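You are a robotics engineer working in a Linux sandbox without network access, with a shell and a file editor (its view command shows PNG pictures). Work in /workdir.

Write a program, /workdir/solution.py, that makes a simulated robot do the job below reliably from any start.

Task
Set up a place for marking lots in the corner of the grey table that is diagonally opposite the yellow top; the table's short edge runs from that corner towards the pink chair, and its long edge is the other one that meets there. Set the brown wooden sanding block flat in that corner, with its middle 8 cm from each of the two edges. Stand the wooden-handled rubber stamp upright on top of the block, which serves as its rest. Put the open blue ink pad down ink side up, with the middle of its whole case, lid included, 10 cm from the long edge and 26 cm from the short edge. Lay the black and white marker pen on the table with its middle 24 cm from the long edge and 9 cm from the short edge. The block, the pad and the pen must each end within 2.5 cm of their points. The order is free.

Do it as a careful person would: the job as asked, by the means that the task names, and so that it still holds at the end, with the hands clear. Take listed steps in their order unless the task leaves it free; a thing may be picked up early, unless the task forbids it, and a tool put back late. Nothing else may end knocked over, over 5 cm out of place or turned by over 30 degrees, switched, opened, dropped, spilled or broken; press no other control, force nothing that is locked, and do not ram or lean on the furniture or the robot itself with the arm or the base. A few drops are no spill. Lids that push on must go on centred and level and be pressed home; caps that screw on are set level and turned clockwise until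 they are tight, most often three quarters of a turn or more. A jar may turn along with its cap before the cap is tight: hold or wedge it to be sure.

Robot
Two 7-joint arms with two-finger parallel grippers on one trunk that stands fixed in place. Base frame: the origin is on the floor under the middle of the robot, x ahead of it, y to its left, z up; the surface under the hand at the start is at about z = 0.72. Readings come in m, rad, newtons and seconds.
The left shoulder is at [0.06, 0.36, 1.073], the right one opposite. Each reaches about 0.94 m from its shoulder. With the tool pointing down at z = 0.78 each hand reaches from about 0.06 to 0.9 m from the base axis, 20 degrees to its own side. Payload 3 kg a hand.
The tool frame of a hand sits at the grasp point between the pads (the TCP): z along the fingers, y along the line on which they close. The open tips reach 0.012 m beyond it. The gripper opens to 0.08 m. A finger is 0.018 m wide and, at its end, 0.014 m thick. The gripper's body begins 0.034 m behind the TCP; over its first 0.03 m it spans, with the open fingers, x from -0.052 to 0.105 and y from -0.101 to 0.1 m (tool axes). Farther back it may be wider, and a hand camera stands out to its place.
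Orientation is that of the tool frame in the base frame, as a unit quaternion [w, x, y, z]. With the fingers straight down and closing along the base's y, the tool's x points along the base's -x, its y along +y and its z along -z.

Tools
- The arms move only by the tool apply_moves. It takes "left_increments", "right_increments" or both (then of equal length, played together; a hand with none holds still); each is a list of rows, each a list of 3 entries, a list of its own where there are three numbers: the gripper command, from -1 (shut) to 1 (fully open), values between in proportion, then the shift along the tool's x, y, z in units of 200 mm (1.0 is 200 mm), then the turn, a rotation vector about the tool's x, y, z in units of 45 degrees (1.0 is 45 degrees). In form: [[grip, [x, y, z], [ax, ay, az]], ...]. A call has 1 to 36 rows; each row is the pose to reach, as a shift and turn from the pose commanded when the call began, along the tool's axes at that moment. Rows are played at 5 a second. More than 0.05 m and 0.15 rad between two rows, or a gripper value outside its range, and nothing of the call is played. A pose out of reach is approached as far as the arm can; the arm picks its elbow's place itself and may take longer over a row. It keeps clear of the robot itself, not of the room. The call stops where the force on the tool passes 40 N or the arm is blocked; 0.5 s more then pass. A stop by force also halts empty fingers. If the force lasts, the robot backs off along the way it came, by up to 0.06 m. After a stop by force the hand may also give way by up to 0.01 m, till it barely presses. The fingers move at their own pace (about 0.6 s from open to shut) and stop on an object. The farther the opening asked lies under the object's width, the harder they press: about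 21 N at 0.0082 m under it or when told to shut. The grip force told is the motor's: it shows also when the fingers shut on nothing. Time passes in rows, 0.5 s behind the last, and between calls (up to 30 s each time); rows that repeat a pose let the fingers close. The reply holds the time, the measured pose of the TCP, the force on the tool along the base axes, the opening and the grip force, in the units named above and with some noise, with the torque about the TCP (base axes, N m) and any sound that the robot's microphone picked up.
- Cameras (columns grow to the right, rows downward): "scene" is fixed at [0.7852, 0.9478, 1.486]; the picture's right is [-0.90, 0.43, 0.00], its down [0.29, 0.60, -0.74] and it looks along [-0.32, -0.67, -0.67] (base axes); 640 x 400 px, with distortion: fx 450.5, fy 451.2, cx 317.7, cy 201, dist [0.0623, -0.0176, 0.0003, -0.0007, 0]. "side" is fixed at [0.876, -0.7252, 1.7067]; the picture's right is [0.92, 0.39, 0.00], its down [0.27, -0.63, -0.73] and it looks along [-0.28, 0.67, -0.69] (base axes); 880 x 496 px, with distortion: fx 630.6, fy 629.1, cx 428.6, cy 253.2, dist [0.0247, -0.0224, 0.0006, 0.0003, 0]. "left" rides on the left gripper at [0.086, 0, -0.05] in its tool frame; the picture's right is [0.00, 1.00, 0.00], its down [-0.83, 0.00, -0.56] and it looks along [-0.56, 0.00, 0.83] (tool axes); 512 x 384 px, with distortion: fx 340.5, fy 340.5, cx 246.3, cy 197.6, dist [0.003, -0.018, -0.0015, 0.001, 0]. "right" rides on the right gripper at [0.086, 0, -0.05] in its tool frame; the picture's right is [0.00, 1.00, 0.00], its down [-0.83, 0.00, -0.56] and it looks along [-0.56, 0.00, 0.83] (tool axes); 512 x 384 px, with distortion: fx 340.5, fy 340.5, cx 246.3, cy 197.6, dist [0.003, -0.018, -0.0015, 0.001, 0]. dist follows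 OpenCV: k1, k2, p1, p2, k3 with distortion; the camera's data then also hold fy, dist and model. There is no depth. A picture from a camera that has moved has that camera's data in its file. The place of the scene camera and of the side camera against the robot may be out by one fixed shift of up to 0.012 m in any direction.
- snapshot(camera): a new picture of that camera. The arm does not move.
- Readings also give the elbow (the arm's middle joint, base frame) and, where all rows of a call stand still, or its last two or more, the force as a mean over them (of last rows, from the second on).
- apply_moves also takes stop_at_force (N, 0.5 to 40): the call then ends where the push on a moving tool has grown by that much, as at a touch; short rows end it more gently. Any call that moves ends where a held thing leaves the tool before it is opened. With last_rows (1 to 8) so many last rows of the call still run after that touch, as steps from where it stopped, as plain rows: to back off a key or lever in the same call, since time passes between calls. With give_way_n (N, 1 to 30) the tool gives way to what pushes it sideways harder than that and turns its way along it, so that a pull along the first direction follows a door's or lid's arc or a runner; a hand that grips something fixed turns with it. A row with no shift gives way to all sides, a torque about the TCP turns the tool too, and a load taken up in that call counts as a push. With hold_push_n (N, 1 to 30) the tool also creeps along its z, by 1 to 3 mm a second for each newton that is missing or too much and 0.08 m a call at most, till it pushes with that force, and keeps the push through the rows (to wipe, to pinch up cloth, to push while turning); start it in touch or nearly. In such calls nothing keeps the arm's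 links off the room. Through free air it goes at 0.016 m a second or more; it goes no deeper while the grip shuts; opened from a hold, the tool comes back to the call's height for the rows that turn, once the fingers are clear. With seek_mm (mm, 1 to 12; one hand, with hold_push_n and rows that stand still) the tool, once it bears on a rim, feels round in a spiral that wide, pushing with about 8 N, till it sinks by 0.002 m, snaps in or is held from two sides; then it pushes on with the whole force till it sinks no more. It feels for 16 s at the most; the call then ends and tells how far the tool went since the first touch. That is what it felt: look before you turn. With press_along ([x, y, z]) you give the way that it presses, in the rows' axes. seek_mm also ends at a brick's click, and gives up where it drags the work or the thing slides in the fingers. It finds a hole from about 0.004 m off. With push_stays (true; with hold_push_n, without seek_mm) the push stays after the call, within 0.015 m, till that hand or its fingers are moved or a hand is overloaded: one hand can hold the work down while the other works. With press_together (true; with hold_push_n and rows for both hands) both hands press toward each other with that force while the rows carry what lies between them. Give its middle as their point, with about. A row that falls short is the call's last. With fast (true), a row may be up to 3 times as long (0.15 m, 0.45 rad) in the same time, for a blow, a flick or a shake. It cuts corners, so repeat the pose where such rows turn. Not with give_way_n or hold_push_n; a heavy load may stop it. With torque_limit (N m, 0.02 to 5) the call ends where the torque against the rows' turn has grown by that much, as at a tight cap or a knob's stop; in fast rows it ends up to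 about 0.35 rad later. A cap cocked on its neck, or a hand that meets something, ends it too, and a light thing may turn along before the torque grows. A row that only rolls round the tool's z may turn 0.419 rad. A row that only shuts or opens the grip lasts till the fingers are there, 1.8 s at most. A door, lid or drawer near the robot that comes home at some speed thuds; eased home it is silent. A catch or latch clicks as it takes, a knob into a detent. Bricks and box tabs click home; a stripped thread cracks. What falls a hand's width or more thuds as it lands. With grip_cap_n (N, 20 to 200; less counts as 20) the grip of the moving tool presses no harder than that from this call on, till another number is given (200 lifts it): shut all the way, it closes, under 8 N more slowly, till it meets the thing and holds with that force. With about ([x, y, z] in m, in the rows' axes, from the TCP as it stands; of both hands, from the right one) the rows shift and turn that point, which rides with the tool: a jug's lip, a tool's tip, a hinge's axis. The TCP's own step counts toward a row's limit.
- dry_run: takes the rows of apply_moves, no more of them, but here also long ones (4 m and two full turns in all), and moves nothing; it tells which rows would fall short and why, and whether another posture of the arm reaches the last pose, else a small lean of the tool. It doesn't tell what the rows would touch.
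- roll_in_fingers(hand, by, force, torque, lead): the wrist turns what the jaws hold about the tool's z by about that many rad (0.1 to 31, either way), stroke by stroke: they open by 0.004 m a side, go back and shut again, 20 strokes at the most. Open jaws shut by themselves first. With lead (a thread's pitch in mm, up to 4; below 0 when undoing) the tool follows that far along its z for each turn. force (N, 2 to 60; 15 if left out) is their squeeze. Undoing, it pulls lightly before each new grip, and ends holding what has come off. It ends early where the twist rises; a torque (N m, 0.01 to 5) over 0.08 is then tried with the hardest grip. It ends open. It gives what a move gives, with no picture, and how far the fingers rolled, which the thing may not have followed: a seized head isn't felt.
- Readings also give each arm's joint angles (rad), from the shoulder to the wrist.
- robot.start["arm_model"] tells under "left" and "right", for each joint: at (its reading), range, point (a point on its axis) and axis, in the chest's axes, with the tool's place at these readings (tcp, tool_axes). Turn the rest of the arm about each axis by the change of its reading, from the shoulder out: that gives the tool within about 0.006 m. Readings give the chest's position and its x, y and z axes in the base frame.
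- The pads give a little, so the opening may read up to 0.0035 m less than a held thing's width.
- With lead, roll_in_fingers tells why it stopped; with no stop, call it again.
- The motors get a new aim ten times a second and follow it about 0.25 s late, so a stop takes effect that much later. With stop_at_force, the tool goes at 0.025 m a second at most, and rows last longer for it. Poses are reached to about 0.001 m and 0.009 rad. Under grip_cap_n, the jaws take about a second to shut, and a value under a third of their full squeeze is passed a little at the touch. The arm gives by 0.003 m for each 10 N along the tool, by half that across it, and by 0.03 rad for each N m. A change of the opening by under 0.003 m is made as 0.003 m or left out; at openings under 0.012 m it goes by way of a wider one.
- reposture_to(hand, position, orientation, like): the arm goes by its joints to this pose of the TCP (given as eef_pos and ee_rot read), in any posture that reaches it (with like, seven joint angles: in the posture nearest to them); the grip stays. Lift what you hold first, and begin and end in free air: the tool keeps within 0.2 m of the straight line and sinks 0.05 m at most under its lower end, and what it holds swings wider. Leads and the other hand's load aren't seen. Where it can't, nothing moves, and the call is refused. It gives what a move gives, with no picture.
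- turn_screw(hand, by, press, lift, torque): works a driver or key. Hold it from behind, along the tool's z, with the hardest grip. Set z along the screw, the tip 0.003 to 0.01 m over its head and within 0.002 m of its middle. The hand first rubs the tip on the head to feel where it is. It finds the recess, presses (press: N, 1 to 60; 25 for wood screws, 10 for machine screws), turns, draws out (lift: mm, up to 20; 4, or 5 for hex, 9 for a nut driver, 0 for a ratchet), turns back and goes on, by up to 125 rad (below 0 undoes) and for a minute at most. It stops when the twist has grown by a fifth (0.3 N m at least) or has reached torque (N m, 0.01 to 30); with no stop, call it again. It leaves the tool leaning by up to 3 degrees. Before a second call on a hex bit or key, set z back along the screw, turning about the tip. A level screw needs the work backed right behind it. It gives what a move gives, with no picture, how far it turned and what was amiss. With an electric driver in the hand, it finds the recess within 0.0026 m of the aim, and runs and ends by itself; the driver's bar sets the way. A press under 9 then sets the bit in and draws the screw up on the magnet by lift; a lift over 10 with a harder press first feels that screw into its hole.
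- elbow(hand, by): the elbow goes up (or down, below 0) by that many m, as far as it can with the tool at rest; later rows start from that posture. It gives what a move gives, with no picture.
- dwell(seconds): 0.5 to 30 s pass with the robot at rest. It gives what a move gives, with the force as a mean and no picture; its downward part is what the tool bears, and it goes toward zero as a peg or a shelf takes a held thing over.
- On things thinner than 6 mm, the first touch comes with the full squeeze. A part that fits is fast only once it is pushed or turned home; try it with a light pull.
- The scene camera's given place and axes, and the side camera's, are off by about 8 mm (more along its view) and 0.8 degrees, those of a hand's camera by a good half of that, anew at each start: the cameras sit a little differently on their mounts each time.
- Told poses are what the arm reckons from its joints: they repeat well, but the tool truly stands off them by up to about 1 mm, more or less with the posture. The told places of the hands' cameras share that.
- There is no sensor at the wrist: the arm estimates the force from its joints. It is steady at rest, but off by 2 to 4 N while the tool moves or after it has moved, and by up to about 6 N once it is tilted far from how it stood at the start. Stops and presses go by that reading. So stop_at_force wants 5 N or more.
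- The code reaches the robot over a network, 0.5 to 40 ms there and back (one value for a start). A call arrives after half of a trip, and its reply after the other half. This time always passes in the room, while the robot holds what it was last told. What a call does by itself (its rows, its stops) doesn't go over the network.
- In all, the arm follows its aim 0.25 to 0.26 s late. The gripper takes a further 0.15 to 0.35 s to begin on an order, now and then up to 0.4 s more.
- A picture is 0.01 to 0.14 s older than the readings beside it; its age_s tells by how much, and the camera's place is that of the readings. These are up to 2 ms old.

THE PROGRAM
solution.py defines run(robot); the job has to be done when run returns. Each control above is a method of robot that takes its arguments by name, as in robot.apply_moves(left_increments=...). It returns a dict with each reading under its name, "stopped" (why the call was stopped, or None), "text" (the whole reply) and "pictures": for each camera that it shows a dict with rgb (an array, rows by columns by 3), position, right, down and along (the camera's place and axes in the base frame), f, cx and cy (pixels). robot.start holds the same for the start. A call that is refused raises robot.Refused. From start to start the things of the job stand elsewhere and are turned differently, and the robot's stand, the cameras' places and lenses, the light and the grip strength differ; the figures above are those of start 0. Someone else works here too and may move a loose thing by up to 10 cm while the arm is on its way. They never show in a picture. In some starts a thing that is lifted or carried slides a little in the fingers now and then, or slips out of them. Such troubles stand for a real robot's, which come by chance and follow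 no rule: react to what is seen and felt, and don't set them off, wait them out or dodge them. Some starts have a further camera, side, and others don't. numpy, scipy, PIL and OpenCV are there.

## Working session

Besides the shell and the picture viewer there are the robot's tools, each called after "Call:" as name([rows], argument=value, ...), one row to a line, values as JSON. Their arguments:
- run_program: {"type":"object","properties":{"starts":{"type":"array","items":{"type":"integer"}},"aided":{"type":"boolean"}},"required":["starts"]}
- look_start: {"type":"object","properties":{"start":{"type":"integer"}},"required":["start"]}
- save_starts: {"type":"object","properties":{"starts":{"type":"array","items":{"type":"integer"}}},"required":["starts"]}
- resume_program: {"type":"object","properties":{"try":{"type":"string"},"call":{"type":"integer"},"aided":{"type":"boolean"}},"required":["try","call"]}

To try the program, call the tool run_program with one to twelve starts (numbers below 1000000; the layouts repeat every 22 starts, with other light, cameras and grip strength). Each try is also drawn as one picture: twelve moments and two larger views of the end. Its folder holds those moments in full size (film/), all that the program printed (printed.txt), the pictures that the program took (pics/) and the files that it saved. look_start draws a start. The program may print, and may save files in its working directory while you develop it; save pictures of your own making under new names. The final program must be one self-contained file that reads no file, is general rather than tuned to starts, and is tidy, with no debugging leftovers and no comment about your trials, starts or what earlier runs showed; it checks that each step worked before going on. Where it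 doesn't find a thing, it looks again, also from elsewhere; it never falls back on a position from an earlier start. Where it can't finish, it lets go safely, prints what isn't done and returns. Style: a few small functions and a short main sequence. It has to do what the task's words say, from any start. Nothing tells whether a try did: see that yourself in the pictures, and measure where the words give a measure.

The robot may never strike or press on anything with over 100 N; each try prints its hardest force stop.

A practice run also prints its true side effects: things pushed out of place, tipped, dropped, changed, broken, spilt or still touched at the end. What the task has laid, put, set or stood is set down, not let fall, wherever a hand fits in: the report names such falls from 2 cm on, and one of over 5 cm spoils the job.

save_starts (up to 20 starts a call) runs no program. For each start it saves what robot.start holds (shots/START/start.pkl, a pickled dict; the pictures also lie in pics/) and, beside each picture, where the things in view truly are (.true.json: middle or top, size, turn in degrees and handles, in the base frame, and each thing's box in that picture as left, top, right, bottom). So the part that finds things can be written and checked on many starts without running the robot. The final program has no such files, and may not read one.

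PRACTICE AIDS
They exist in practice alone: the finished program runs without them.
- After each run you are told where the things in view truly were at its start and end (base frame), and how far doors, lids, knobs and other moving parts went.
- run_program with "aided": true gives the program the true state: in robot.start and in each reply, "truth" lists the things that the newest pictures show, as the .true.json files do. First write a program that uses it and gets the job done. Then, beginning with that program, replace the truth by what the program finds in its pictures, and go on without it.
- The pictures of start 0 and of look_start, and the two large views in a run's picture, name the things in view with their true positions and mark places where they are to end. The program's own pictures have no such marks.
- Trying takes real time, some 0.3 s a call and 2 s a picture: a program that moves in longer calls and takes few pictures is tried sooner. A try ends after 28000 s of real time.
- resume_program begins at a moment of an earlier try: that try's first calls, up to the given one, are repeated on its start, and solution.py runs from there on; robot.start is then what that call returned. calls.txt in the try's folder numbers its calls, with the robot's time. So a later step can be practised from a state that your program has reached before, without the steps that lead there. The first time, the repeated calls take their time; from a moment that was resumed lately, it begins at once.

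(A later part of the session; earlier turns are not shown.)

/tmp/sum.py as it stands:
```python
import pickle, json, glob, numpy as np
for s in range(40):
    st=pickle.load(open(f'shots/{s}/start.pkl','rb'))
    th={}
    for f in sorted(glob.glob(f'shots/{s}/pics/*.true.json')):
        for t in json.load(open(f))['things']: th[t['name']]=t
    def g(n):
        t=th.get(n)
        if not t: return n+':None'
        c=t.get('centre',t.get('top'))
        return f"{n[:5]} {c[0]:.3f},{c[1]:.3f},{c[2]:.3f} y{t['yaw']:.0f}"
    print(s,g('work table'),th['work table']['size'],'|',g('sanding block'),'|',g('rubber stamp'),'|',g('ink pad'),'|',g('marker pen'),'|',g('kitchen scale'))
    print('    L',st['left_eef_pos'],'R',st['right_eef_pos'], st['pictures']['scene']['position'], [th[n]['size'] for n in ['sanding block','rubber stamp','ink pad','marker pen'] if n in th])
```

Call:
run_program(starts=[22,23,24,25,26,27,28,29,30,31,32,33], aided=true)

```text
start 22: the program ran to its end; ended at 275 s after 159 calls; force stops 0; side effects: none; picture: runs/019_start22/film.png
truly, at the start (base frame, m): sanding block middle [0.837, 0.437, 0.735], turned 170.0 degrees; work table top [0.967, 0.15, 0.72], turned 135.0 degrees; ink pad middle [0.684, 0.098, 0.728], turned 135.0 degrees; marker pen middle [0.503, -0.238, 0.729], turned 135.0 degrees; rubber stamp middle [0.66, -0.146, 0.759], turned -138.0 degrees; lot card middle [0.672, -0.297, 0.72], turned -135.0 degrees; kitchen scale tare button middle [0.735, 0.015, 0.739], slid to -0.0 (shut 0.0, open 0.002); red cord lock plunger middle [0.772, -0.333, 0.73], slid to -0.0 (shut 0.0, open 0.003); cord lock middle [0.778, -0.33, 0.73], turned -157.0 degrees; kitchen scale middle [0.834, -0.007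, 0.729], turned -135.0 degrees; cord lock middle [0.753, -0.357, 0.73], turned -119.0 degrees; white cord lock plunger middle [0.75, -0.363, 0.73], slid to -0.0 (shut 0.0, open 0.003); red cord lock plunger middle [0.808, -0.325, 0.73], slid to -0.0 (shut 0.0, open 0.003); cord lock middle [0.815, -0.326, 0.73], turned 176.0 degrees; white cord lock plunger middle [0.794, -0.352, 0.73], slid to -0.0 (shut 0.0, open 0.003); cord lock middle [0.801, -0.351, 0.73], turned -176.0 degrees
truly, at the end (base frame, m): sanding block middle [0.392, -0.02, 0.735], turned 135.0 degrees; work table top [0.967, 0.15, 0.72], turned 135.0 degrees; ink pad middle [0.535, 0.093, 0.728], turned 135.0 degrees; marker pen middle [0.513, -0.124, 0.729], turned 135.0 degrees; rubber stamp middle [0.392, -0.02, 0.789], turned -47.0 degrees; cord lock middle [0.773, -0.423, 0.73], turned -36.0 degrees; white cord lock plunger middle [0.779, -0.428, 0.73], slid to -0.0 (shut 0.0, open 0.003); green cord lock plunger middle [0.754, -0.4, 0.73], slid to -0.0 (shut 0.0, open 0.003); cord lock middle [0.751, -0.394, 0.73], turned -65.0 degrees; cord lock middle [0.809, -0.432, 0.73], turned -2.0 degrees; cord lock middle [0.788, -0.401, 0.73], turned -25.0 degrees; white cord lock plunger middle [0.75, -0.363, 0.73], slid to -0.0 (shut 0.0, open 0.003); green cord lock plunger middle [0.777, -0.379, 0.73], slid to -0.0 (shut 0.0, open 0.003); cord lock middle [0.753, -0.357, 0.73], turned -119.0 degrees; cord lock middle [0.776, -0.371, 0.73], turned -83.0 degrees; green cord lock plunger middle [0.8, -0.385, 0.73], slid to -0.0 (shut 0.0, open 0.003)
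truly, parts that move: kitchen scale tare button slides from 0 (shut) to 2 (open) mm: -0 at the start, -0 to -0 on the way, -0 at the end; red cord lock plunger slides from 0 (shut) to 3 (open) mm: -0 at the start, -0 to -0 on the way, -0 at the end; white cord lock plunger slides from 0 (shut) to 3 (open) mm: -0 at the start, -0 to -0 on the way, -0 at the end; green cord lock plunger slides from 0 (shut) to 3 (open) mm: -0 at the start, -0 to -0 on the way, -0 at the end
Done: all four things are in their places.

start 23: the program ran to its end; ended at 303 s after 185 calls; force stops 0; side effects: none; picture: runs/019_start23/film.png
truly, at the start (base frame, m): sanding block middle [0.83, 0.315, 0.735], turned 170.0 degrees; work table top [0.967, 0.15, 0.72], turned 135.0 degrees; ink pad middle [0.651, 0.123, 0.728], turned 135.0 degrees; marker pen middle [0.527, -0.243, 0.729], turned 135.0 degrees; rubber stamp middle [0.732, -0.134, 0.759], turned 125.0 degrees; lot card middle [0.672, -0.297, 0.72], turned -135.0 degrees; white cord lock plunger middle [0.75, -0.363, 0.73], slid to -0.0 (shut 0.0, open 0.003); cord lock middle [0.753, -0.357, 0.73], turned -119.0 degrees; red cord lock plunger middle [0.772, -0.333, 0.73], slid to -0.0 (shut 0.0, open 0.003); cord lock middle [0.778, -0.33, 0.73], turned -157.0 degrees; cord lock middle [0.751, -0.394, 0.73], turned -65.0 degrees; green cord lock plunger middle [0.754, -0.4, 0.73], slid to -0.0 (shut 0.0, open 0.003); cord lock middle [0.776, -0.371, 0.73], turned -83.0 degrees; green cord lock plunger middle [0.777, -0.379, 0.73], slid to -0.0 (shut 0.0, open 0.003); white cord lock plunger middle [0.794, -0.352, 0.73], slid to -0.0 (shut 0.0, open 0.003); red cord lock plunger middle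 [0.808, -0.325, 0.73], slid to -0.0 (shut 0.0, open 0.003)
truly, at the end (base frame, m): sanding block middle [0.393, -0.022, 0.735], turned 135.0 degrees; work table top [0.967, 0.15, 0.72], turned 135.0 degrees; ink pad middle [0.536, 0.091, 0.728], turned 135.0 degrees; marker pen middle [0.512, -0.125, 0.729], turned 135.0 degrees; rubber stamp middle [0.395, -0.025, 0.789], turned 135.0 degrees; cord lock middle [0.773, -0.423, 0.73], turned -36.0 degrees; green cord lock plunger middle [0.754, -0.4, 0.73], slid to -0.0 (shut 0.0, open 0.003); cord lock middle [0.751, -0.394, 0.73], turned -65.0 degrees; cord lock middle [0.809, -0.432, 0.73], turned -2.0 degrees; cord lock middle [0.788, -0.401, 0.73], turned -25.0 degrees; white cord lock plunger middle [0.75, -0.363, 0.73], slid to -0.0 (shut 0.0, open 0.003); green cord lock plunger middle [0.777, -0.379, 0.73], slid to -0.0 (shut 0.0, open 0.003); cord lock middle [0.753, -0.357, 0.73], turned -119.0 degrees; cord lock middle [0.776, -0.371, 0.73], turned -83.0 degrees; green cord lock plunger middle [0.8, -0.385, 0.73], slid to -0.0 (shut 0.0, open 0.003); sample dish middle [0.803, -0.378, 0.739], turned 135.0 degrees
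truly, parts that move: white cord lock plunger slides from 0 (shut) to 3 (open) mm: -0 at the start, -0 to -0 on the way, -0 at the end; red cord lock plunger slides from 0 (shut) to 3 (open) mm: -0 at the start, -0 to -0 on the way, -0 at the end; green cord lock plunger slides from 0 (shut) to 3 (open) mm: -0 at the start, -0 to -0 on the way, -0 at the end; kitchen scale tare button slides from 0 (shut) to 2 (open) mm: -0 at the start, -0 to -0 on the way, -0 at the end
Done: all four things are in their places.

start 24: the program ran to its end; ended at 285 s after 159 calls; force stops 0; side effects: none; picture: runs/019_start24/film.png
truly, at the start (base frame, m): sanding block middle [0.853, 0.378, 0.735], turned 170.0 degrees; work table top [0.932, 0.115, 0.72], turned 135.0 degrees; ink pad middle [0.651, 0.175, 0.728], turned 135.0 degrees; marker pen middle [0.718, -0.182, 0.729], turned 135.0 degrees; rubber stamp middle [0.58, -0.034, 0.759], turned -48.0 degrees; lot card middle [0.636, -0.332, 0.72], turned -135.0 degrees; kitchen scale tare button middle [0.699, -0.021, 0.739], slid to -0.0 (shut 0.0, open 0.002); red cord lock plunger middle [0.736, -0.368, 0.73], slid to -0.0 (shut 0.0, open 0.003); cord lock middle [0.743, -0.365, 0.73], turned -157.0 degrees; cord lock middle [0.718, -0.392, 0.73], turned -119.0 degrees; white cord lock plunger middle [0.714, -0.399, 0.73], slid to -0.0 (shut 0.0, open 0.003); red cord lock plunger middle [0.772, -0.361, 0.73], slid to -0.0 (shut 0.0, open 0.003); cord lock middle [0.78, -0.361, 0.73], turned 176.0 degrees; white cord lock plunger middle [0.758, -0.387, 0.73], slid to -0.0 (shut 0.0, open 0.003); kitchen scale middle [0.799, -0.042, 0.729], turned -135.0 degrees; cord lock middle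 [0.766, -0.387, 0.73], turned -176.0 degrees
truly, at the end (base frame, m): sanding block middle [0.356, -0.048, 0.735], turned 135.0 degrees; work table top [0.932, 0.115, 0.72], turned 135.0 degrees; ink pad middle [0.496, 0.063, 0.728], turned 135.0 degrees; marker pen middle [0.476, -0.155, 0.729], turned 134.0 degrees; rubber stamp middle [0.351, -0.048, 0.789], turned -48.0 degrees; cord lock middle [0.737, -0.459, 0.73], turned -36.0 degrees; white cord lock plunger middle [0.743, -0.463, 0.73], slid to -0.0 (shut 0.0, open 0.003); green cord lock plunger middle [0.719, -0.436, 0.73], slid to -0.0 (shut 0.0, open 0.003); cord lock middle [0.715, -0.429, 0.73], turned -65.0 degrees; cord lock middle [0.773, -0.467, 0.73], turned -2.0 degrees; cord lock middle [0.753, -0.436, 0.73], turned -25.0 degrees; white cord lock plunger middle [0.714, -0.399, 0.73], slid to -0.0 (shut 0.0, open 0.003); white cord lock plunger middle [0.759, -0.44, 0.73], slid to -0.0 (shut 0.0, open 0.003); white cord lock plunger middle [0.781, -0.468, 0.73], slid to -0.0 (shut 0.0, open 0.003); green cord lock plunger middle [0.742, -0.414, 0.73], slid to -0.0 (shut 0.0, open 0.003); cord lock middle [0.718, -0.392, 0.73], turned -119.0 degrees
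truly, parts that move: kitchen scale tare button slides from 0 (shut) to 2 (open) mm: -0 at the start, -0 to -0 on the way, -0 at the end; red cord lock plunger slides from 0 (shut) to 3 (open) mm: -0 at the start, -0 to -0 on the way, -0 at the end; white cord lock plunger slides from 0 (shut) to 3 (open) mm: -0 at the start, -0 to -0 on the way, -0 at the end; green cord lock plunger slides from 0 (shut) to 3 (open) mm: -0 at the start, -0 to -0 on the way, -0 at the end
Done: all four things are in their places.

start 25: the program ran to its end; ended at 364 s after 216 calls; force stops 0; side effects: none; picture: runs/019_start25/film.png
truly, at the start (base frame, m): sanding block middle [0.798, 0.349, 0.735], turned 170.0 degrees; work table top [0.932, 0.115, 0.72], turned 135.0 degrees; ink pad middle [0.593, 0.039, 0.728], turned 135.0 degrees; marker pen middle [0.719, -0.187, 0.729], turned 135.0 degrees; rubber stamp middle [0.639, -0.185, 0.759], turned -54.0 degrees; lot card middle [0.636, -0.332, 0.72], turned -135.0 degrees; kitchen scale tare button middle [0.699, -0.021, 0.739], slid to -0.0 (shut 0.0, open 0.002); red cord lock plunger middle [0.736, -0.368, 0.73], slid to -0.0 (shut 0.0, open 0.003); cord lock middle [0.743, -0.365, 0.73], turned -157.0 degrees; cord lock middle [0.718, -0.392, 0.73], turned -119.0 degrees; white cord lock plunger middle [0.714, -0.399, 0.73], slid to -0.0 (shut 0.0, open 0.003); red cord lock plunger middle [0.772, -0.361, 0.73], slid to -0.0 (shut 0.0, open 0.003); cord lock middle [0.78, -0.361, 0.73], turned 176.0 degrees; kitchen scale middle [0.799, -0.042, 0.729], turned -135.0 degrees; white cord lock plunger middle [0.758, -0.387, 0.73], slid to -0.0 (shut 0.0, open 0.003); cord lock middle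 [0.766, -0.387, 0.73], turned -176.0 degrees
truly, at the end (base frame, m): sanding block middle [0.356, -0.055, 0.735], turned 135.0 degrees; work table top [0.932, 0.115, 0.72], turned 135.0 degrees; ink pad middle [0.499, 0.058, 0.728], turned 136.0 degrees; marker pen middle [0.475, -0.163, 0.729], turned 45.0 degrees; rubber stamp middle [0.356, -0.055, 0.789], turned -48.0 degrees; cord lock middle [0.737, -0.459, 0.73], turned -36.0 degrees; green cord lock plunger middle [0.719, -0.436, 0.73], slid to -0.0 (shut 0.0, open 0.003); cord lock middle [0.715, -0.429, 0.73], turned -65.0 degrees; cord lock middle [0.773, -0.467, 0.73], turned -2.0 degrees; cord lock middle [0.753, -0.436, 0.73], turned -25.0 degrees; white cord lock plunger middle [0.714, -0.399, 0.73], slid to -0.0 (shut 0.0, open 0.003); green cord lock plunger middle [0.742, -0.414, 0.73], slid to -0.0 (shut 0.0, open 0.003); cord lock middle [0.718, -0.392, 0.73], turned -119.0 degrees; cord lock middle [0.741, -0.407, 0.73], turned -83.0 degrees; green cord lock plunger middle [0.765, -0.42, 0.73], slid to -0.0 (shut 0.0, open 0.003); sample dish middle [0.767, -0.414, 0.739], turned 135.0 degrees
truly, parts that move: kitchen scale tare button slides from 0 (shut) to 2 (open) mm: -0 at the start, -0 to -0 on the way, -0 at the end; red cord lock plunger slides from 0 (shut) to 3 (open) mm: -0 at the start, -0 to -0 on the way, -0 at the end; white cord lock plunger slides from 0 (shut) to 3 (open) mm: -0 at the start, -0 to -0 on the way, -0 at the end; green cord lock plunger slides from 0 (shut) to 3 (open) mm: -0 at the start, -0 to -0 on the way, -0 at the end
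Done: all four things are in their places.

start 26: the program ran to its end; ended at 274 s after 159 calls; force stops 0; side effects: none; picture: runs/019_start26/film.png
truly, at the start (base frame, m): sanding block middle [0.735, 0.264, 0.735], turned 170.0 degrees; work table top [0.932, 0.115, 0.72], turned 135.0 degrees; ink pad middle [0.573, 0.146, 0.728], turned 135.0 degrees; marker pen middle [0.682, -0.17, 0.729], turned 135.0 degrees; rubber stamp middle [0.533, -0.269, 0.759], turned -92.0 degrees; lot card middle [0.636, -0.332, 0.72], turned -135.0 degrees; red cord lock plunger middle [0.736, -0.368, 0.73], slid to -0.0 (shut 0.0, open 0.003); cord lock middle [0.718, -0.392, 0.73], turned -119.0 degrees; white cord lock plunger middle [0.714, -0.399, 0.73], slid to -0.0 (shut 0.0, open 0.003); cord lock middle [0.743, -0.365, 0.73], turned -157.0 degrees; cord lock middle [0.715, -0.429, 0.73], turned -65.0 degrees; cord lock middle [0.741, -0.407, 0.73], turned -83.0 degrees; red cord lock plunger middle [0.772, -0.361, 0.73], slid to -0.0 (shut 0.0, open 0.003); white cord lock plunger middle [0.758, -0.387, 0.73], slid to -0.0 (shut 0.0, open 0.003); green cord lock plunger middle [0.742, -0.414, 0.73], slid to -0.0 (shut 0.0, open 0.003); green cord lock plunger middle [0.719, -0.436, 0.73], slid to -0.0 (shut 0.0, open 0.003)
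truly, at the end (base frame, m): sanding block middle [0.354, -0.06, 0.735], turned 135.0 degrees; work table top [0.932, 0.115, 0.72], turned 135.0 degrees; ink pad middle [0.495, 0.054, 0.728], turned 135.0 degrees; marker pen middle [0.475, -0.165, 0.729], turned 135.0 degrees; rubber stamp middle [0.353, -0.065, 0.789], turned -46.0 degrees; cord lock middle [0.737, -0.459, 0.73], turned -36.0 degrees; green cord lock plunger middle [0.719, -0.436, 0.73], slid to -0.0 (shut 0.0, open 0.003); cord lock middle [0.715, -0.429, 0.73], turned -65.0 degrees; cord lock middle [0.773, -0.467, 0.73], turned -2.0 degrees; cord lock middle [0.753, -0.436, 0.73], turned -25.0 degrees; white cord lock plunger middle [0.714, -0.399, 0.73], slid to -0.0 (shut 0.0, open 0.003); green cord lock plunger middle [0.742, -0.414, 0.73], slid to -0.0 (shut 0.0, open 0.003); cord lock middle [0.718, -0.392, 0.73], turned -119.0 degrees; cord lock middle [0.741, -0.407, 0.73], turned -83.0 degrees; green cord lock plunger middle [0.765, -0.42, 0.73], slid to -0.0 (shut 0.0, open 0.003); sample dish middle [0.767, -0.414, 0.739], turned 135.0 degrees
truly, parts that move: red cord lock plunger slides from 0 (shut) to 3 (open) mm: -0 at the start, -0 to -0 on the way, -0 at the end; white cord lock plunger slides from 0 (shut) to 3 (open) mm: -0 at the start, -0 to -0 on the way, -0 at the end; green cord lock plunger slides from 0 (shut) to 3 (open) mm: -0 at the start, -0 to -0 on the way, -0 at the end; kitchen scale tare button slides from 0 (shut) to 2 (open) mm: -0 at the start, -0 to -0 on the way, -0 at the end
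Done: all four things are in their places.

start 27: the program ran to its end; ended at 271 s after 160 calls; force stops 0; side effects: none; picture: runs/019_start27/film.png
truly, at the start (base frame, m): sanding block middle [0.95, 0.361, 0.735], turned 170.0 degrees; work table top [0.967, 0.08, 0.72], turned 135.0 degrees; ink pad middle [0.55, 0.112, 0.728], turned 135.0 degrees; marker pen middle [0.664, -0.193, 0.729], turned 135.0 degrees; rubber stamp middle [0.598, -0.34, 0.759], turned -108.0 degrees; lot card middle [0.672, -0.368, 0.72], turned -135.0 degrees; kitchen scale tare button middle [0.735, -0.056, 0.739], slid to -0.0 (shut 0.0, open 0.002); red cord lock plunger middle [0.772, -0.404, 0.73], slid to -0.0 (shut 0.0, open 0.003); cord lock middle [0.753, -0.428, 0.73], turned -119.0 degrees; white cord lock plunger middle [0.75, -0.434, 0.73], slid to -0.0 (shut 0.0, open 0.003); cord lock middle [0.778, -0.401, 0.73], turned -157.0 degrees; red cord lock plunger middle [0.808, -0.396, 0.73], slid to -0.0 (shut 0.0, open 0.003); cord lock middle [0.751, -0.464, 0.73], turned -65.0 degrees; cord lock middle [0.776, -0.442, 0.73], turned -83.0 degrees; white cord lock plunger middle [0.794, -0.423, 0.73], slid to -0.0 (shut 0.0, open 0.003); cord lock middle [0.815, -0.396, 0.73], turned 176.0 degrees
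truly, at the end (base frame, m): sanding block middle [0.391, -0.091, 0.735], turned 135.0 degrees; work table top [0.967, 0.08, 0.72], turned 135.0 degrees; ink pad middle [0.533, 0.023, 0.728], turned 135.0 degrees; marker pen middle [0.51, -0.194, 0.729], turned 135.0 degrees; rubber stamp middle [0.391, -0.089, 0.789], turned -49.0 degrees; cord lock middle [0.751, -0.464, 0.73], turned -65.0 degrees; cord lock middle [0.773, -0.494, 0.73], turned -36.0 degrees; white cord lock plunger middle [0.75, -0.434, 0.73], slid to -0.0 (shut 0.0, open 0.003); cord lock middle [0.753, -0.428, 0.73], turned -119.0 degrees; cord lock middle [0.788, -0.472, 0.73], turned -25.0 degrees; green cord lock plunger middle [0.777, -0.449, 0.73], slid to -0.0 (shut 0.0, open 0.003); cord lock middle [0.809, -0.503, 0.73], turned -2.0 degrees; cord lock middle [0.776, -0.442, 0.73], turned -83.0 degrees; lot card middle [0.672, -0.368, 0.72], turned -135.0 degrees; green cord lock plunger middle [0.8, -0.456, 0.73], slid to -0.0 (shut 0.0, open 0.003); sample dish middle [0.803, -0.449, 0.739], turned 135.0 degrees
truly, parts that move: kitchen scale tare button slides from 0 (shut) to 2 (open) mm: -0 at the start, -0 to -0 on the way, -0 at the end; red cord lock plunger slides from 0 (shut) to 3 (open) mm: -0 at the start, -0 to -0 on the way, -0 at the end; white cord lock plunger slides from 0 (shut) to 3 (open) mm: -0 at the start, -0 to -0 on the way, -0 at the end; green cord lock plunger slides from 0 (shut) to 3 (open) mm: -0 at the start, -0 to -0 on the way, -0 at the end
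Done: all four things are in their places.

start 28: the program ran to its end; ended at 323 s after 186 calls; force stops 0; side effects: none; picture: runs/019_start28/film.png
truly, at the start (base frame, m): sanding block middle [0.749, 0.271, 0.735], turned 170.0 degrees; work table top [0.896, 0.08, 0.72], turned 135.0 degrees; ink pad middle [0.653, 0.09, 0.728], turned 135.0 degrees; marker pen middle [0.672, -0.247, 0.729], turned 135.0 degrees; rubber stamp middle [0.488, -0.318, 0.759], turned 124.0 degrees; lot card middle [0.601, -0.368, 0.72], turned -135.0 degrees; red cord lock plunger middle [0.701, -0.404, 0.73], slid to -0.0 (shut 0.0, open 0.003); cord lock middle [0.708, -0.401, 0.73], turned -157.0 degrees; cord lock middle [0.682, -0.428, 0.73], turned -119.0 degrees; white cord lock plunger middle [0.679, -0.434, 0.73], slid to -0.0 (shut 0.0, open 0.003); red cord lock plunger middle [0.737, -0.396, 0.73], slid to -0.0 (shut 0.0, open 0.003); white cord lock plunger middle [0.723, -0.423, 0.73], slid to -0.0 (shut 0.0, open 0.003); cord lock middle [0.744, -0.396, 0.73], turned 176.0 degrees; cord lock middle [0.706, -0.442, 0.73], turned -83.0 degrees; cord lock middle [0.73, -0.422, 0.73], turned -176.0 degrees; cord lock middle [0.68, -0.464, 0.73], turned -65.0 degrees
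truly, at the end (base frame, m): sanding block middle [0.323, -0.093, 0.735], turned 135.0 degrees; work table top [0.896, 0.08, 0.72], turned 135.0 degrees; ink pad middle [0.465, 0.021, 0.728], turned 135.0 degrees; marker pen middle [0.442, -0.197, 0.729], turned 135.0 degrees; rubber stamp middle [0.324, -0.096, 0.789], turned 136.0 degrees; cord lock middle [0.702, -0.494, 0.73], turned -36.0 degrees; green cord lock plunger middle [0.683, -0.471, 0.73], slid to -0.0 (shut 0.0, open 0.003); white cord lock plunger middle [0.708, -0.498, 0.73], slid to -0.0 (shut 0.0, open 0.003); cord lock middle [0.68, -0.464, 0.73], turned -65.0 degrees; cord lock middle [0.738, -0.503, 0.73], turned -2.0 degrees; cord lock middle [0.717, -0.472, 0.73], turned -25.0 degrees; white cord lock plunger middle [0.679, -0.434, 0.73], slid to -0.0 (shut 0.0, open 0.003); white cord lock plunger middle [0.724, -0.475, 0.73], slid to -0.0 (shut 0.0, open 0.003); green cord lock plunger middle [0.707, -0.449, 0.73], slid to -0.0 (shut 0.0, open 0.003); cord lock middle [0.682, -0.428, 0.73], turned -119.0 degrees; cord lock middle [0.706, -0.442, 0.73], turned -83.0 degrees
truly, parts that move: red cord lock plunger slides from 0 (shut) to 3 (open) mm: -0 at the start, -0 to -0 on the way, -0 at the end; white cord lock plunger slides from 0 (shut) to 3 (open) mm: -0 at the start, -0 to -0 on the way, -0 at the end; green cord lock plunger slides from 0 (shut) to 3 (open) mm: -0 at the start, -0 to -0 on the way, -0 at the end; kitchen scale tare button slides from 0 (shut) to 2 (open) mm: -0 at the start, -0 to -0 on the way, -0 at the end
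Done: all four things are in their places.

start 29: the program ran to its end; ended at 261 s after 152 calls; force stops 0; side effects: none; picture: runs/019_start29/film.png
truly, at the start (base frame, m): sanding block middle [0.794, 0.313, 0.735], turned 170.0 degrees; work table top [0.932, 0.115, 0.72], turned 135.0 degrees; ink pad middle [0.875, 0.141, 0.728], turned 135.0 degrees; marker pen middle [0.492, -0.273, 0.729], turned 135.0 degrees; rubber stamp middle [0.72, -0.177, 0.759], turned -146.0 degrees; kitchen scale tare button middle [0.699, -0.021, 0.739], slid to -0.0 (shut 0.0, open 0.002); lot card middle [0.636, -0.332, 0.72], turned -135.0 degrees; kitchen scale middle [0.799, -0.042, 0.729], turned -135.0 degrees; red cord lock plunger middle [0.736, -0.368, 0.73], slid to -0.0 (shut 0.0, open 0.003); cord lock middle [0.743, -0.365, 0.73], turned -157.0 degrees; cord lock middle [0.718, -0.392, 0.73], turned -119.0 degrees; white cord lock plunger middle [0.714, -0.399, 0.73], slid to -0.0 (shut 0.0, open 0.003); red cord lock plunger middle [0.773, -0.361, 0.73], slid to -0.0 (shut 0.0, open 0.003); cord lock middle [0.78, -0.361, 0.73], turned 176.0 degrees; white cord lock plunger middle [0.758, -0.387, 0.73], slid to -0.0 (shut 0.0, open 0.003); cord lock middle [0.741, -0.407, 0.73], turned -83.0 degrees
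truly, at the end (base frame, m): sanding block middle [0.357, -0.058, 0.735], turned 136.0 degrees; work table top [0.932, 0.115, 0.72], turned 135.0 degrees; ink pad middle [0.905, 0.092, 0.728], turned 135.0 degrees; marker pen middle [0.477, -0.162, 0.729], turned 135.0 degrees; rubber stamp middle [0.355, -0.059, 0.789], turned 137.0 degrees; cord lock middle [0.737, -0.459, 0.73], turned -36.0 degrees; white cord lock plunger middle [0.743, -0.463, 0.73], slid to -0.0 (shut 0.0, open 0.003); green cord lock plunger middle [0.719, -0.436, 0.73], slid to -0.0 (shut 0.0, open 0.003); cord lock middle [0.715, -0.429, 0.73], turned -65.0 degrees; cord lock middle [0.773, -0.467, 0.73], turned -2.0 degrees; cord lock middle [0.753, -0.436, 0.73], turned -25.0 degrees; white cord lock plunger middle [0.714, -0.399, 0.73], slid to -0.0 (shut 0.0, open 0.003); white cord lock plunger middle [0.759, -0.44, 0.73], slid to -0.0 (shut 0.0, open 0.003); green cord lock plunger middle [0.742, -0.414, 0.73], slid to -0.0 (shut 0.0, open 0.003); cord lock middle [0.718, -0.392, 0.73], turned -119.0 degrees; cord lock middle [0.741, -0.407, 0.73], turned -83.0 degrees
truly, parts that move: kitchen scale tare button slides from 0 (shut) to 2 (open) mm: -0 at the start, -0 to -0 on the way, -0 at the end; red cord lock plunger slides from 0 (shut) to 3 (open) mm: -0 at the start, -0 to -0 on the way, -0 at the end; white cord lock plunger slides from 0 (shut) to 3 (open) mm: -0 at the start, -0 to -0 on the way, -0 at the end; green cord lock plunger slides from 0 (shut) to 3 (open) mm: -0 at the start, -0 to -0 on the way, -0 at the end
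Not done: the pad is not in its place.

start 30: the program ran to its end; ended at 272 s after 159 calls; force stops 0; side effects: none; picture: runs/019_start30/film.png
truly, at the start (base frame, m): sanding block middle [0.909, 0.329, 0.735], turned 170.0 degrees; work table top [1.002, 0.115, 0.72], turned 135.0 degrees; ink pad middle [0.744, 0.279, 0.728], turned 135.0 degrees; marker pen middle [0.702, -0.193, 0.729], turned 135.0 degrees; rubber stamp middle [0.662, -0.017, 0.759], turned -93.0 degrees; lot card middle [0.707, -0.332, 0.72], turned -135.0 degrees; kitchen scale tare button middle [0.77, -0.021, 0.739], slid to -0.0 (shut 0.0, open 0.002); cord lock middle [0.788, -0.392, 0.73], turned -119.0 degrees; red cord lock plunger middle [0.807, -0.368, 0.73], slid to -0.0 (shut 0.0, open 0.003); cord lock middle [0.814, -0.365, 0.73], turned -157.0 degrees; cord lock middle [0.786, -0.429, 0.73], turned -65.0 degrees; red cord lock plunger middle [0.843, -0.361, 0.73], slid to -0.0 (shut 0.0, open 0.003); cord lock middle [0.812, -0.407, 0.73], turned -83.0 degrees; white cord lock plunger middle [0.829, -0.387, 0.73], slid to -0.0 (shut 0.0, open 0.003); kitchen scale middle [0.87, -0.042, 0.729], turned -135.0 degrees; cord lock middle [0.85, -0.361, 0.73], turned 176.0 degrees
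truly, at the end (base frame, m): sanding block middle [0.427, -0.057, 0.735], turned 135.0 degrees; work table top [1.002, 0.115, 0.72], turned 135.0 degrees; ink pad middle [0.569, 0.057, 0.728], turned 135.0 degrees; marker pen middle [0.545, -0.16, 0.729], turned 135.0 degrees; rubber stamp middle [0.425, -0.06, 0.789], turned -47.0 degrees; green cord lock plunger middle [0.789, -0.436, 0.73], slid to -0.0 (shut 0.0, open 0.003); cord lock middle [0.786, -0.429, 0.73], turned -65.0 degrees; cord lock middle [0.808, -0.459, 0.73], turned -36.0 degrees; white cord lock plunger middle [0.785, -0.399, 0.73], slid to -0.0 (shut 0.0, open 0.003); cord lock middle [0.788, -0.392, 0.73], turned -119.0 degrees; cord lock middle [0.823, -0.436, 0.73], turned -25.0 degrees; cord lock middle [0.844, -0.467, 0.73], turned -2.0 degrees; green cord lock plunger middle [0.813, -0.414, 0.73], slid to -0.0 (shut 0.0, open 0.003); cord lock middle [0.812, -0.407, 0.73], turned -83.0 degrees; lot card middle [0.707, -0.332, 0.72], turned -135.0 degrees; green cord lock plunger middle [0.835, -0.42, 0.73], slid to -0.0 (shut 0.0, open 0.003)
truly, parts that move: kitchen scale tare button slides from 0 (shut) to 2 (open) mm: -0 at the start, -0 to -0 on the way, -0 at the end; red cord lock plunger slides from 0 (shut) to 3 (open) mm: -0 at the start, -0 to -0 on the way, -0 at the end; white cord lock plunger slides from 0 (shut) to 3 (open) mm: -0 at the start, -0 to -0 on the way, -0 at the end; green cord lock plunger slides from 0 (shut) to 3 (open) mm: -0 at the start, -0 to -0 on the way, -0 at the end
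Done: all four things are in their places.

start 31: the program ran to its end; ended at 277 s after 159 calls; force stops 0; side effects: none; picture: runs/019_start31/film.png
truly, at the start (base frame, m): sanding block middle [0.829, 0.273, 0.735], turned 170.0 degrees; work table top [1.002, 0.115, 0.72], turned 135.0 degrees; ink pad middle [0.683, 0.11, 0.728], turned 135.0 degrees; marker pen middle [0.728, -0.204, 0.729], turned 135.0 degrees; rubber stamp middle [0.759, -0.132, 0.759], turned -101.0 degrees; lot card middle [0.707, -0.332, 0.72], turned -135.0 degrees; kitchen scale tare button middle [0.77, -0.021, 0.739], slid to -0.0 (shut 0.0, open 0.002); red cord lock plunger middle [0.807, -0.368, 0.73], slid to -0.0 (shut 0.0, open 0.003); cord lock middle [0.788, -0.392, 0.73], turned -119.0 degrees; cord lock middle [0.814, -0.365, 0.73], turned -157.0 degrees; kitchen scale middle [0.87, -0.042, 0.729], turned -135.0 degrees
truly, at the end (base frame, m): sanding block middle [0.427, -0.059, 0.735], turned 135.0 degrees; work table top [1.002, 0.115, 0.72], turned 135.0 degrees; ink pad middle [0.567, 0.057, 0.728], turned 135.0 degrees; marker pen middle [0.553, -0.167, 0.729], turned 136.0 degrees; rubber stamp middle [0.427, -0.059, 0.789], turned -42.0 degrees; cord lock middle [0.786, -0.43, 0.73], turned -64.0 degrees; cord lock middle [0.809, -0.459, 0.73], turned -36.0 degrees; white cord lock plunger middle [0.785, -0.399, 0.73], slid to -0.0 (shut 0.0, open 0.003); cord lock middle [0.789, -0.393, 0.73], turned -118.0 degrees; cord lock middle [0.824, -0.437, 0.73], turned -25.0 degrees; cord lock middle [0.845, -0.468, 0.73], turned -2.0 degrees; green cord lock plunger middle [0.813, -0.415, 0.73], slid to -0.0 (shut 0.0,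 open 0.003); cord lock middle [0.812, -0.407, 0.73], turned -83.0 degrees; lot card middle [0.707, -0.332, 0.72], turned -135.0 degrees; green cord lock plunger middle [0.836, -0.421, 0.73], slid to -0.0 (shut 0.0, open 0.003); sample dish middle [0.838, -0.414, 0.739], turned 135.0 degrees
truly, parts that move: kitchen scale tare button slides from 0 (shut) to 2 (open) mm: -0 at the start, -0 to -0 on the way, -0 at the end; red cord lock plunger slides from 0 (shut) to 3 (open) mm: -0 at the start, -0 to -0 on the way, -0 at the end; white cord lock plunger slides from 0 (shut) to 3 (open) mm: -0 at the start, -0 to -0 on the way, -0 at the end; green cord lock plunger slides from 0 (shut) to 3 (open) mm: -0 at the start, -0 to -0 on the way, -0 at the end
Done: all four things are in their places.

start 32: the program ran to its end; ended at 285 s after 159 calls; force stops 0; side effects: none; picture: runs/019_start32/film.png
truly, at the start (base frame, m): sanding block middle [0.927, 0.361, 0.735], turned 170.0 degrees; work table top [0.932, 0.115, 0.72], turned 135.0 degrees; ink pad middle [0.601, 0.166, 0.728], turned 135.0 degrees; marker pen middle [0.612, -0.07, 0.729], turned 135.0 degrees; rubber stamp middle [0.61, -0.216, 0.759], turned -42.0 degrees; lot card middle [0.636, -0.332, 0.72], turned -135.0 degrees; red cord lock plunger middle [0.736, -0.368, 0.73], slid to -0.0 (shut 0.0, open 0.003); cord lock middle [0.743, -0.365, 0.73], turned -157.0 degrees; cord lock middle [0.718, -0.392, 0.73], turned -119.0 degrees; white cord lock plunger middle [0.714, -0.399, 0.73], slid to -0.0 (shut 0.0, open 0.003); red cord lock plunger middle [0.773, -0.361, 0.73], slid to -0.0 (shut 0.0, open 0.003); cord lock middle [0.78, -0.361, 0.73],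 turned 176.0 degrees; white cord lock plunger middle [0.758, -0.387, 0.73], slid to -0.0 (shut 0.0, open 0.003); kitchen scale tare button middle [0.699, -0.021, 0.739], slid to -0.0 (shut 0.0, open 0.002); cord lock middle [0.766, -0.387, 0.73], turned -176.0 degrees; cord lock middle [0.741, -0.407, 0.73], turned -83.0 degrees
truly, at the end (base frame, m): sanding block middle [0.356, -0.05, 0.735], turned -135.0 degrees; work table top [0.932, 0.115, 0.72], turned 135.0 degrees; ink pad middle [0.499, 0.06, 0.728], turned 135.0 degrees; marker pen middle [0.476, -0.156, 0.729], turned 135.0 degrees; rubber stamp middle [0.357, -0.045, 0.789], turned 48.0 degrees; cord lock middle [0.737, -0.459, 0.73], turned -36.0 degrees; green cord lock plunger middle [0.719, -0.436, 0.73], slid to -0.0 (shut 0.0, open 0.003); cord lock middle [0.715, -0.429, 0.73], turned -65.0 degrees; cord lock middle [0.773, -0.467, 0.73], turned -2.0 degrees; cord lock middle [0.753, -0.436, 0.73], turned -25.0 degrees; white cord lock plunger middle [0.714, -0.399, 0.73], slid to -0.0 (shut 0.0, open 0.003); green cord lock plunger middle [0.742, -0.414, 0.73], slid to -0.0 (shut 0.0, open 0.003); cord lock middle [0.718, -0.392, 0.73], turned -119.0 degrees; cord lock middle [0.741, -0.407, 0.73], turned -83.0 degrees; green cord lock plunger middle [0.765, -0.42, 0.73], slid to -0.0 (shut 0.0, open 0.003); sample dish middle [0.767, -0.414, 0.739], turned 135.0 degrees
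truly, parts that move: red cord lock plunger slides from 0 (shut) to 3 (open) mm: -0 at the start, -0 to -0 on the way, -0 at the end; white cord lock plunger slides from 0 (shut) to 3 (open) mm: -0 at the start, -0 to -0 on the way, -0 at the end; kitchen scale tare button slides from 0 (shut) to 2 (open) mm: -0 at the start, -0 to -0 on the way, -0 at the end; green cord lock plunger slides from 0 (shut) to 3 (open) mm: -0 at the start, -0 to -0 on the way, -0 at the end
Done: all four things are in their places.

start 33: the program ran to its end; ended at 274 s after 159 calls; force stops 0; side effects: none; picture: runs/019_start33/film.png
truly, at the start (base frame, m): sanding block middle [0.885, 0.225, 0.735], turned 170.0 degrees; work table top [0.967, 0.15, 0.72], turned 135.0 degrees; ink pad middle [0.608, 0.157, 0.728], turned 135.0 degrees; marker pen middle [0.707, -0.218, 0.729], turned 135.0 degrees; rubber stamp middle [0.616, -0.035, 0.759], turned -107.0 degrees; lot card middle [0.672, -0.297, 0.72], turned -135.0 degrees; kitchen scale tare button middle [0.735, 0.015, 0.739], slid to -0.0 (shut 0.0, open 0.002); red cord lock plunger middle [0.772, -0.333, 0.73], slid to -0.0 (shut 0.0, open 0.003); cord lock middle [0.778, -0.33, 0.73], turned -157.0 degrees; cord lock middle [0.753, -0.357, 0.73], turned -119.0 degrees; white cord lock plunger middle [0.75, -0.363, 0.73], slid to -0.0 (shut 0.0, open 0.003); red cord lock plunger middle [0.808, -0.325, 0.73], slid to -0.0 (shut 0.0, open 0.003); white cord lock plunger middle [0.794, -0.352, 0.73], slid to -0.0 (shut 0.0, open 0.003); cord lock middle [0.815, -0.326, 0.73], turned 176.0 degrees; cord lock middle [0.776, -0.371, 0.73], turned -83.0 degrees; cord lock middle [0.751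, -0.394, 0.73], turned -65.0 degrees
truly, at the end (base frame, m): sanding block middle [0.395, -0.02, 0.735], turned 135.0 degrees; work table top [0.967, 0.15, 0.72], turned 135.0 degrees; ink pad middle [0.537, 0.094, 0.728], turned 136.0 degrees; marker pen middle [0.514, -0.124, 0.729], turned 135.0 degrees; rubber stamp middle [0.394, -0.023, 0.789], turned -44.0 degrees; cord lock middle [0.773, -0.423, 0.73], turned -36.0 degrees; white cord lock plunger middle [0.779, -0.428, 0.73], slid to -0.0 (shut 0.0, open 0.003); green cord lock plunger middle [0.754, -0.4, 0.73], slid to -0.0 (shut 0.0, open 0.003); cord lock middle [0.751, -0.394, 0.73], turned -65.0 degrees; cord lock middle [0.809, -0.432, 0.73], turned -2.0 degrees; cord lock middle [0.788, -0.401, 0.73], turned -25.0 degrees; white cord lock plunger middle [0.75, -0.363, 0.73], slid to -0.0 (shut 0.0, open 0.003); white cord lock plunger middle [0.795, -0.404, 0.73], slid to -0.0 (shut 0.0, open 0.003); green cord lock plunger middle [0.777, -0.379, 0.73], slid to -0.0 (shut 0.0, open 0.003); cord lock middle [0.753, -0.357, 0.73], turned -119.0 degrees; cord lock middle [0.776, -0.371, 0.73], turned -83.0 degrees
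truly, parts that move: kitchen scale tare button slides from 0 (shut) to 2 (open) mm: -0 at the start, -0 to -0 on the way, -0 at the end; red cord lock plunger slides from 0 (shut) to 3 (open) mm: -0 at the start, -0 to -0 on the way, -0 at the end; white cord lock plunger slides from 0 (shut) to 3 (open) mm: -0 at the start, -0 to -0 on the way, -0 at the end; green cord lock plunger slides from 0 (shut) to 3 (open) mm: -0 at the start, -0 to -0 on the way, -0 at the end
Done: all four things are in their places.
```

```bash
cd /workdir; python dev/sum.py 019; sed -n '/take pad/,$p' runs/019_start29/log.txt | head -40
```

```text
019_start22 T4 pen(r) block(l) pad(l) stamp(r) | [] {pen: 2, block: 0, pad: 6, stamp: 0}
019_start23 T4 pen(r) block(l) !!moved block(l) pad(l) stamp(r) | [] {pen: 1, block: 4, pad: 5, stamp: 1}
019_start24 T7 pen(r) block(l t-12) pad(l) stamp(r) | [] {pen: 1, block: 4, pad: 2, stamp: 3}
019_start25 T3 pen(r) block(l) !!moved block(l) pad(l) !!slip pad(l) stamp(r) | [] {pen: 5, block: 3, pad: 1, stamp: 2}
019_start26 T4 pen(r) block(l) pad(l) stamp(r) | [] {pen: 5, block: 6, pad: 5, stamp: 0}
019_start27 T2 pen(r) block(l t-20) pad(l) stamp(r) | [] {pen: 2, block: 3, pad: 1, stamp: 3}
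019_start28 T5 pen(r) !!moved pen(r) block(l) pad(l) stamp(r) | [] {pen: 3, block: 4, pad: 5, stamp: 3}
019_start29 T3 pen(r) block(l) pad(l t-20) !!moved stamp(r) | [pad] {pen: 3, block: 4, stamp: 2}
019_start30 T2 pen(r) block(l t-12) pad(l) stamp(r) | [] {pen: 3, block: 3, pad: 3, stamp: 5}
019_start31 T3 pen(r t-20) block(l) pad(l) stamp(r) | [] {pen: 7, block: 2, pad: 2, stamp: 1}
019_start32 T5 pen(r) block(l t-20) pad(l) stamp(r) | [] {pen: 6, block: 2, pad: 2, stamp: 6}
019_start33 T6 pen(r) block(l t-20) pad(l) stamp(r) | [] {pen: 1, block: 2, pad: 5, stamp: 1}
S block 64 score [0.77 0.87 0.95] min@ 019_start23 max@ 019_start26 err [3.  6.5] 019_start28
S block margin 27 score [0.39 0.51 0.6 ] min@ 019_start24 max@ 019_start28 err [0. 0.] 019_start22
S knob 12 score [0.48 0.63 0.7 ] min@ 019_start27 max@ 019_start30 err [1.6 3.7] 019_start28
S pad 64 score [0.59 0.68 0.77] min@ 019_start29 max@ 019_start27 err [2.7 5.9] 019_start28
S pad margin 3 score [0.45 0.46 0.46] min@ 019_start30 max@ 019_start30 err [0. 0.] 019_start30
S pen 64 score [0.83 0.93 0.98] min@ 019_start25 max@ 019_start22 err [3.8 7.1] 019_start26
S pen margin 42 score [0.3  0.47 0.57] min@ 019_start30 max@ 019_start24 err [0. 0.] 019_start22
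S stamp 53 score [0.23 0.61 0.68] min@ 019_start25 max@ 019_start24 err [ 3.6 23.2] 019_start25
S stamp WRONG 11 score [0.16 0.2  0.36] min@ 019_start32 max@ 019_start28 err [856.4 925. ] 019_start24
S stamp margin 37 score [0.04 0.38 0.5 ] min@ 019_start25 max@ 019_start29 err [0. 0.] 019_start23
T block 38 score [0.64 0.94 1.  ] min@ 019_start33 max@ 019_start22 err [1.3 3.3] 019_start28
T block absent 2 score [0.   0.02 0.03] min@ 019_start23 max@ 019_start25 err [71.  82.2] 019_start23
T pad 38 score [0.66 0.81 0.88] min@ 019_start22 max@ 019_start26 err [1.4 4.9] 019_start24
T pad absent 1 score [0.1 0.1 0.1] min@ 019_start29 max@ 019_start29 err [61.9 61.9] 019_start29
T pen 38 score [0.71 0.91 0.97] min@ 019_start31 max@ 019_start28 err [2.4 7. ] 019_start31
T pen absent 1 score [0.07 0.07 0.07] min@ 019_start28 max@ 019_start28 err [73.8 73.8] 019_start28
T stamp 36 score [0.57 0.72 0.81] min@ 019_start22 max@ 019_start30 err [1.6 3.5] 019_start26
take pad left [ 0.045 -0.035  0.019] tilt -20.0 [ 0.87  0.2   0.97 -0.81 -0.35] 147.7
  T pad 0.73 shift 4.2 [0.878 0.141 0.72  2.341] err 3.1 #24
  T pad 0.84 shift 3.8 [0.875 0.143 0.72  2.321] err 1.5 #25
  T pad 0.10 shift 10.9 [0.865 0.139 0.72  2.189] err 61.9 #26
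  !! take failed
survey 166.3 #27
  S pen 0.44 [0.31  0.007 0.72  1.047] err 237.3 n=3
  S pen 0.93 [ 0.476 -0.166  0.72   2.365] err 4.3 n=3
  S block 0.78 [ 0.356 -0.057  0.72   2.339] err 1.4 n=3
  S block 0.95 [ 0.357 -0.061  0.72   2.373] err 3.0 n=3
  S pad 0.54 [0.905 0.094 0.72  2.347] err 2.4 n=3
  S pad 0.65 [0.906 0.088 0.72  2.385] err 4.3 n=3
  S stamp 0.12 [ 1.275 -0.015  0.72   0.047] err 578.5 n=3
  S stamp 0.61 [ 0.718 -0.18   0.72   0.676] err 2.9 n=3
  undone ['pad', 'stamp'] {'pen': 3, 'block': 2}
take stamp right [0.    0.    0.046] tilt 0.0 [ 0.72 -0.18  0.97  1.2   0.  ] 193.4
  T stamp 0.63 shift 2.3 [ 0.721 -0.179  0.72   0.636] err 2.1 #33
  T stamp 0.65 shift 1.4 [ 0.72  -0.178  0.72   0.548] err 1.0 #34
  T stamp 0.62 shift 2.3 [ 0.72  -0.176  0.72   0.584] err 1.3 #35
  shut 0.0254 OK 208.3
  carry to [ 0.356 -0.059  0.796 -0.245  0.   ] n 21 lift 0.046
  shut 0.0254 OK 216.0
  lower left 0.0060 [-1. -1. -0.]
survey 224.4 #36
  S pen 0.60 [ 0.416 -0.096  0.72   5.391] err 90.2 n=3
  S pen 0.93 [ 0.476 -0.166  0.72   2.361] err 4.6 n=3
  S block 0.72 [ 0.353 -0.06   0.72   5.479] err 4.7 n=3
  S block 0.95 [ 0.356 -0.061  0.72   5.507] err 3.6 n=3
  S pad 0.53 [0.906 0.095 0.72  2.347] err 2.7 n=3
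  S pad 0.64 [0.906 0.088 0.72  2.397] err 4.5 n=3
  S stamp 0.12 [ 1.053 -0.01   0.72   0.468] err 699.7 up n=3
  S stamp 0.18 [1.208 0.02  0.72  3.439] err 856.4 up n=3
  S knob 0.63 [ 0.353 -0.059  0.75   1.148] err 1.8 up n=2
  undone ['pad'] {'pen': 3, 'block': 4, 'stamp': 2}
```

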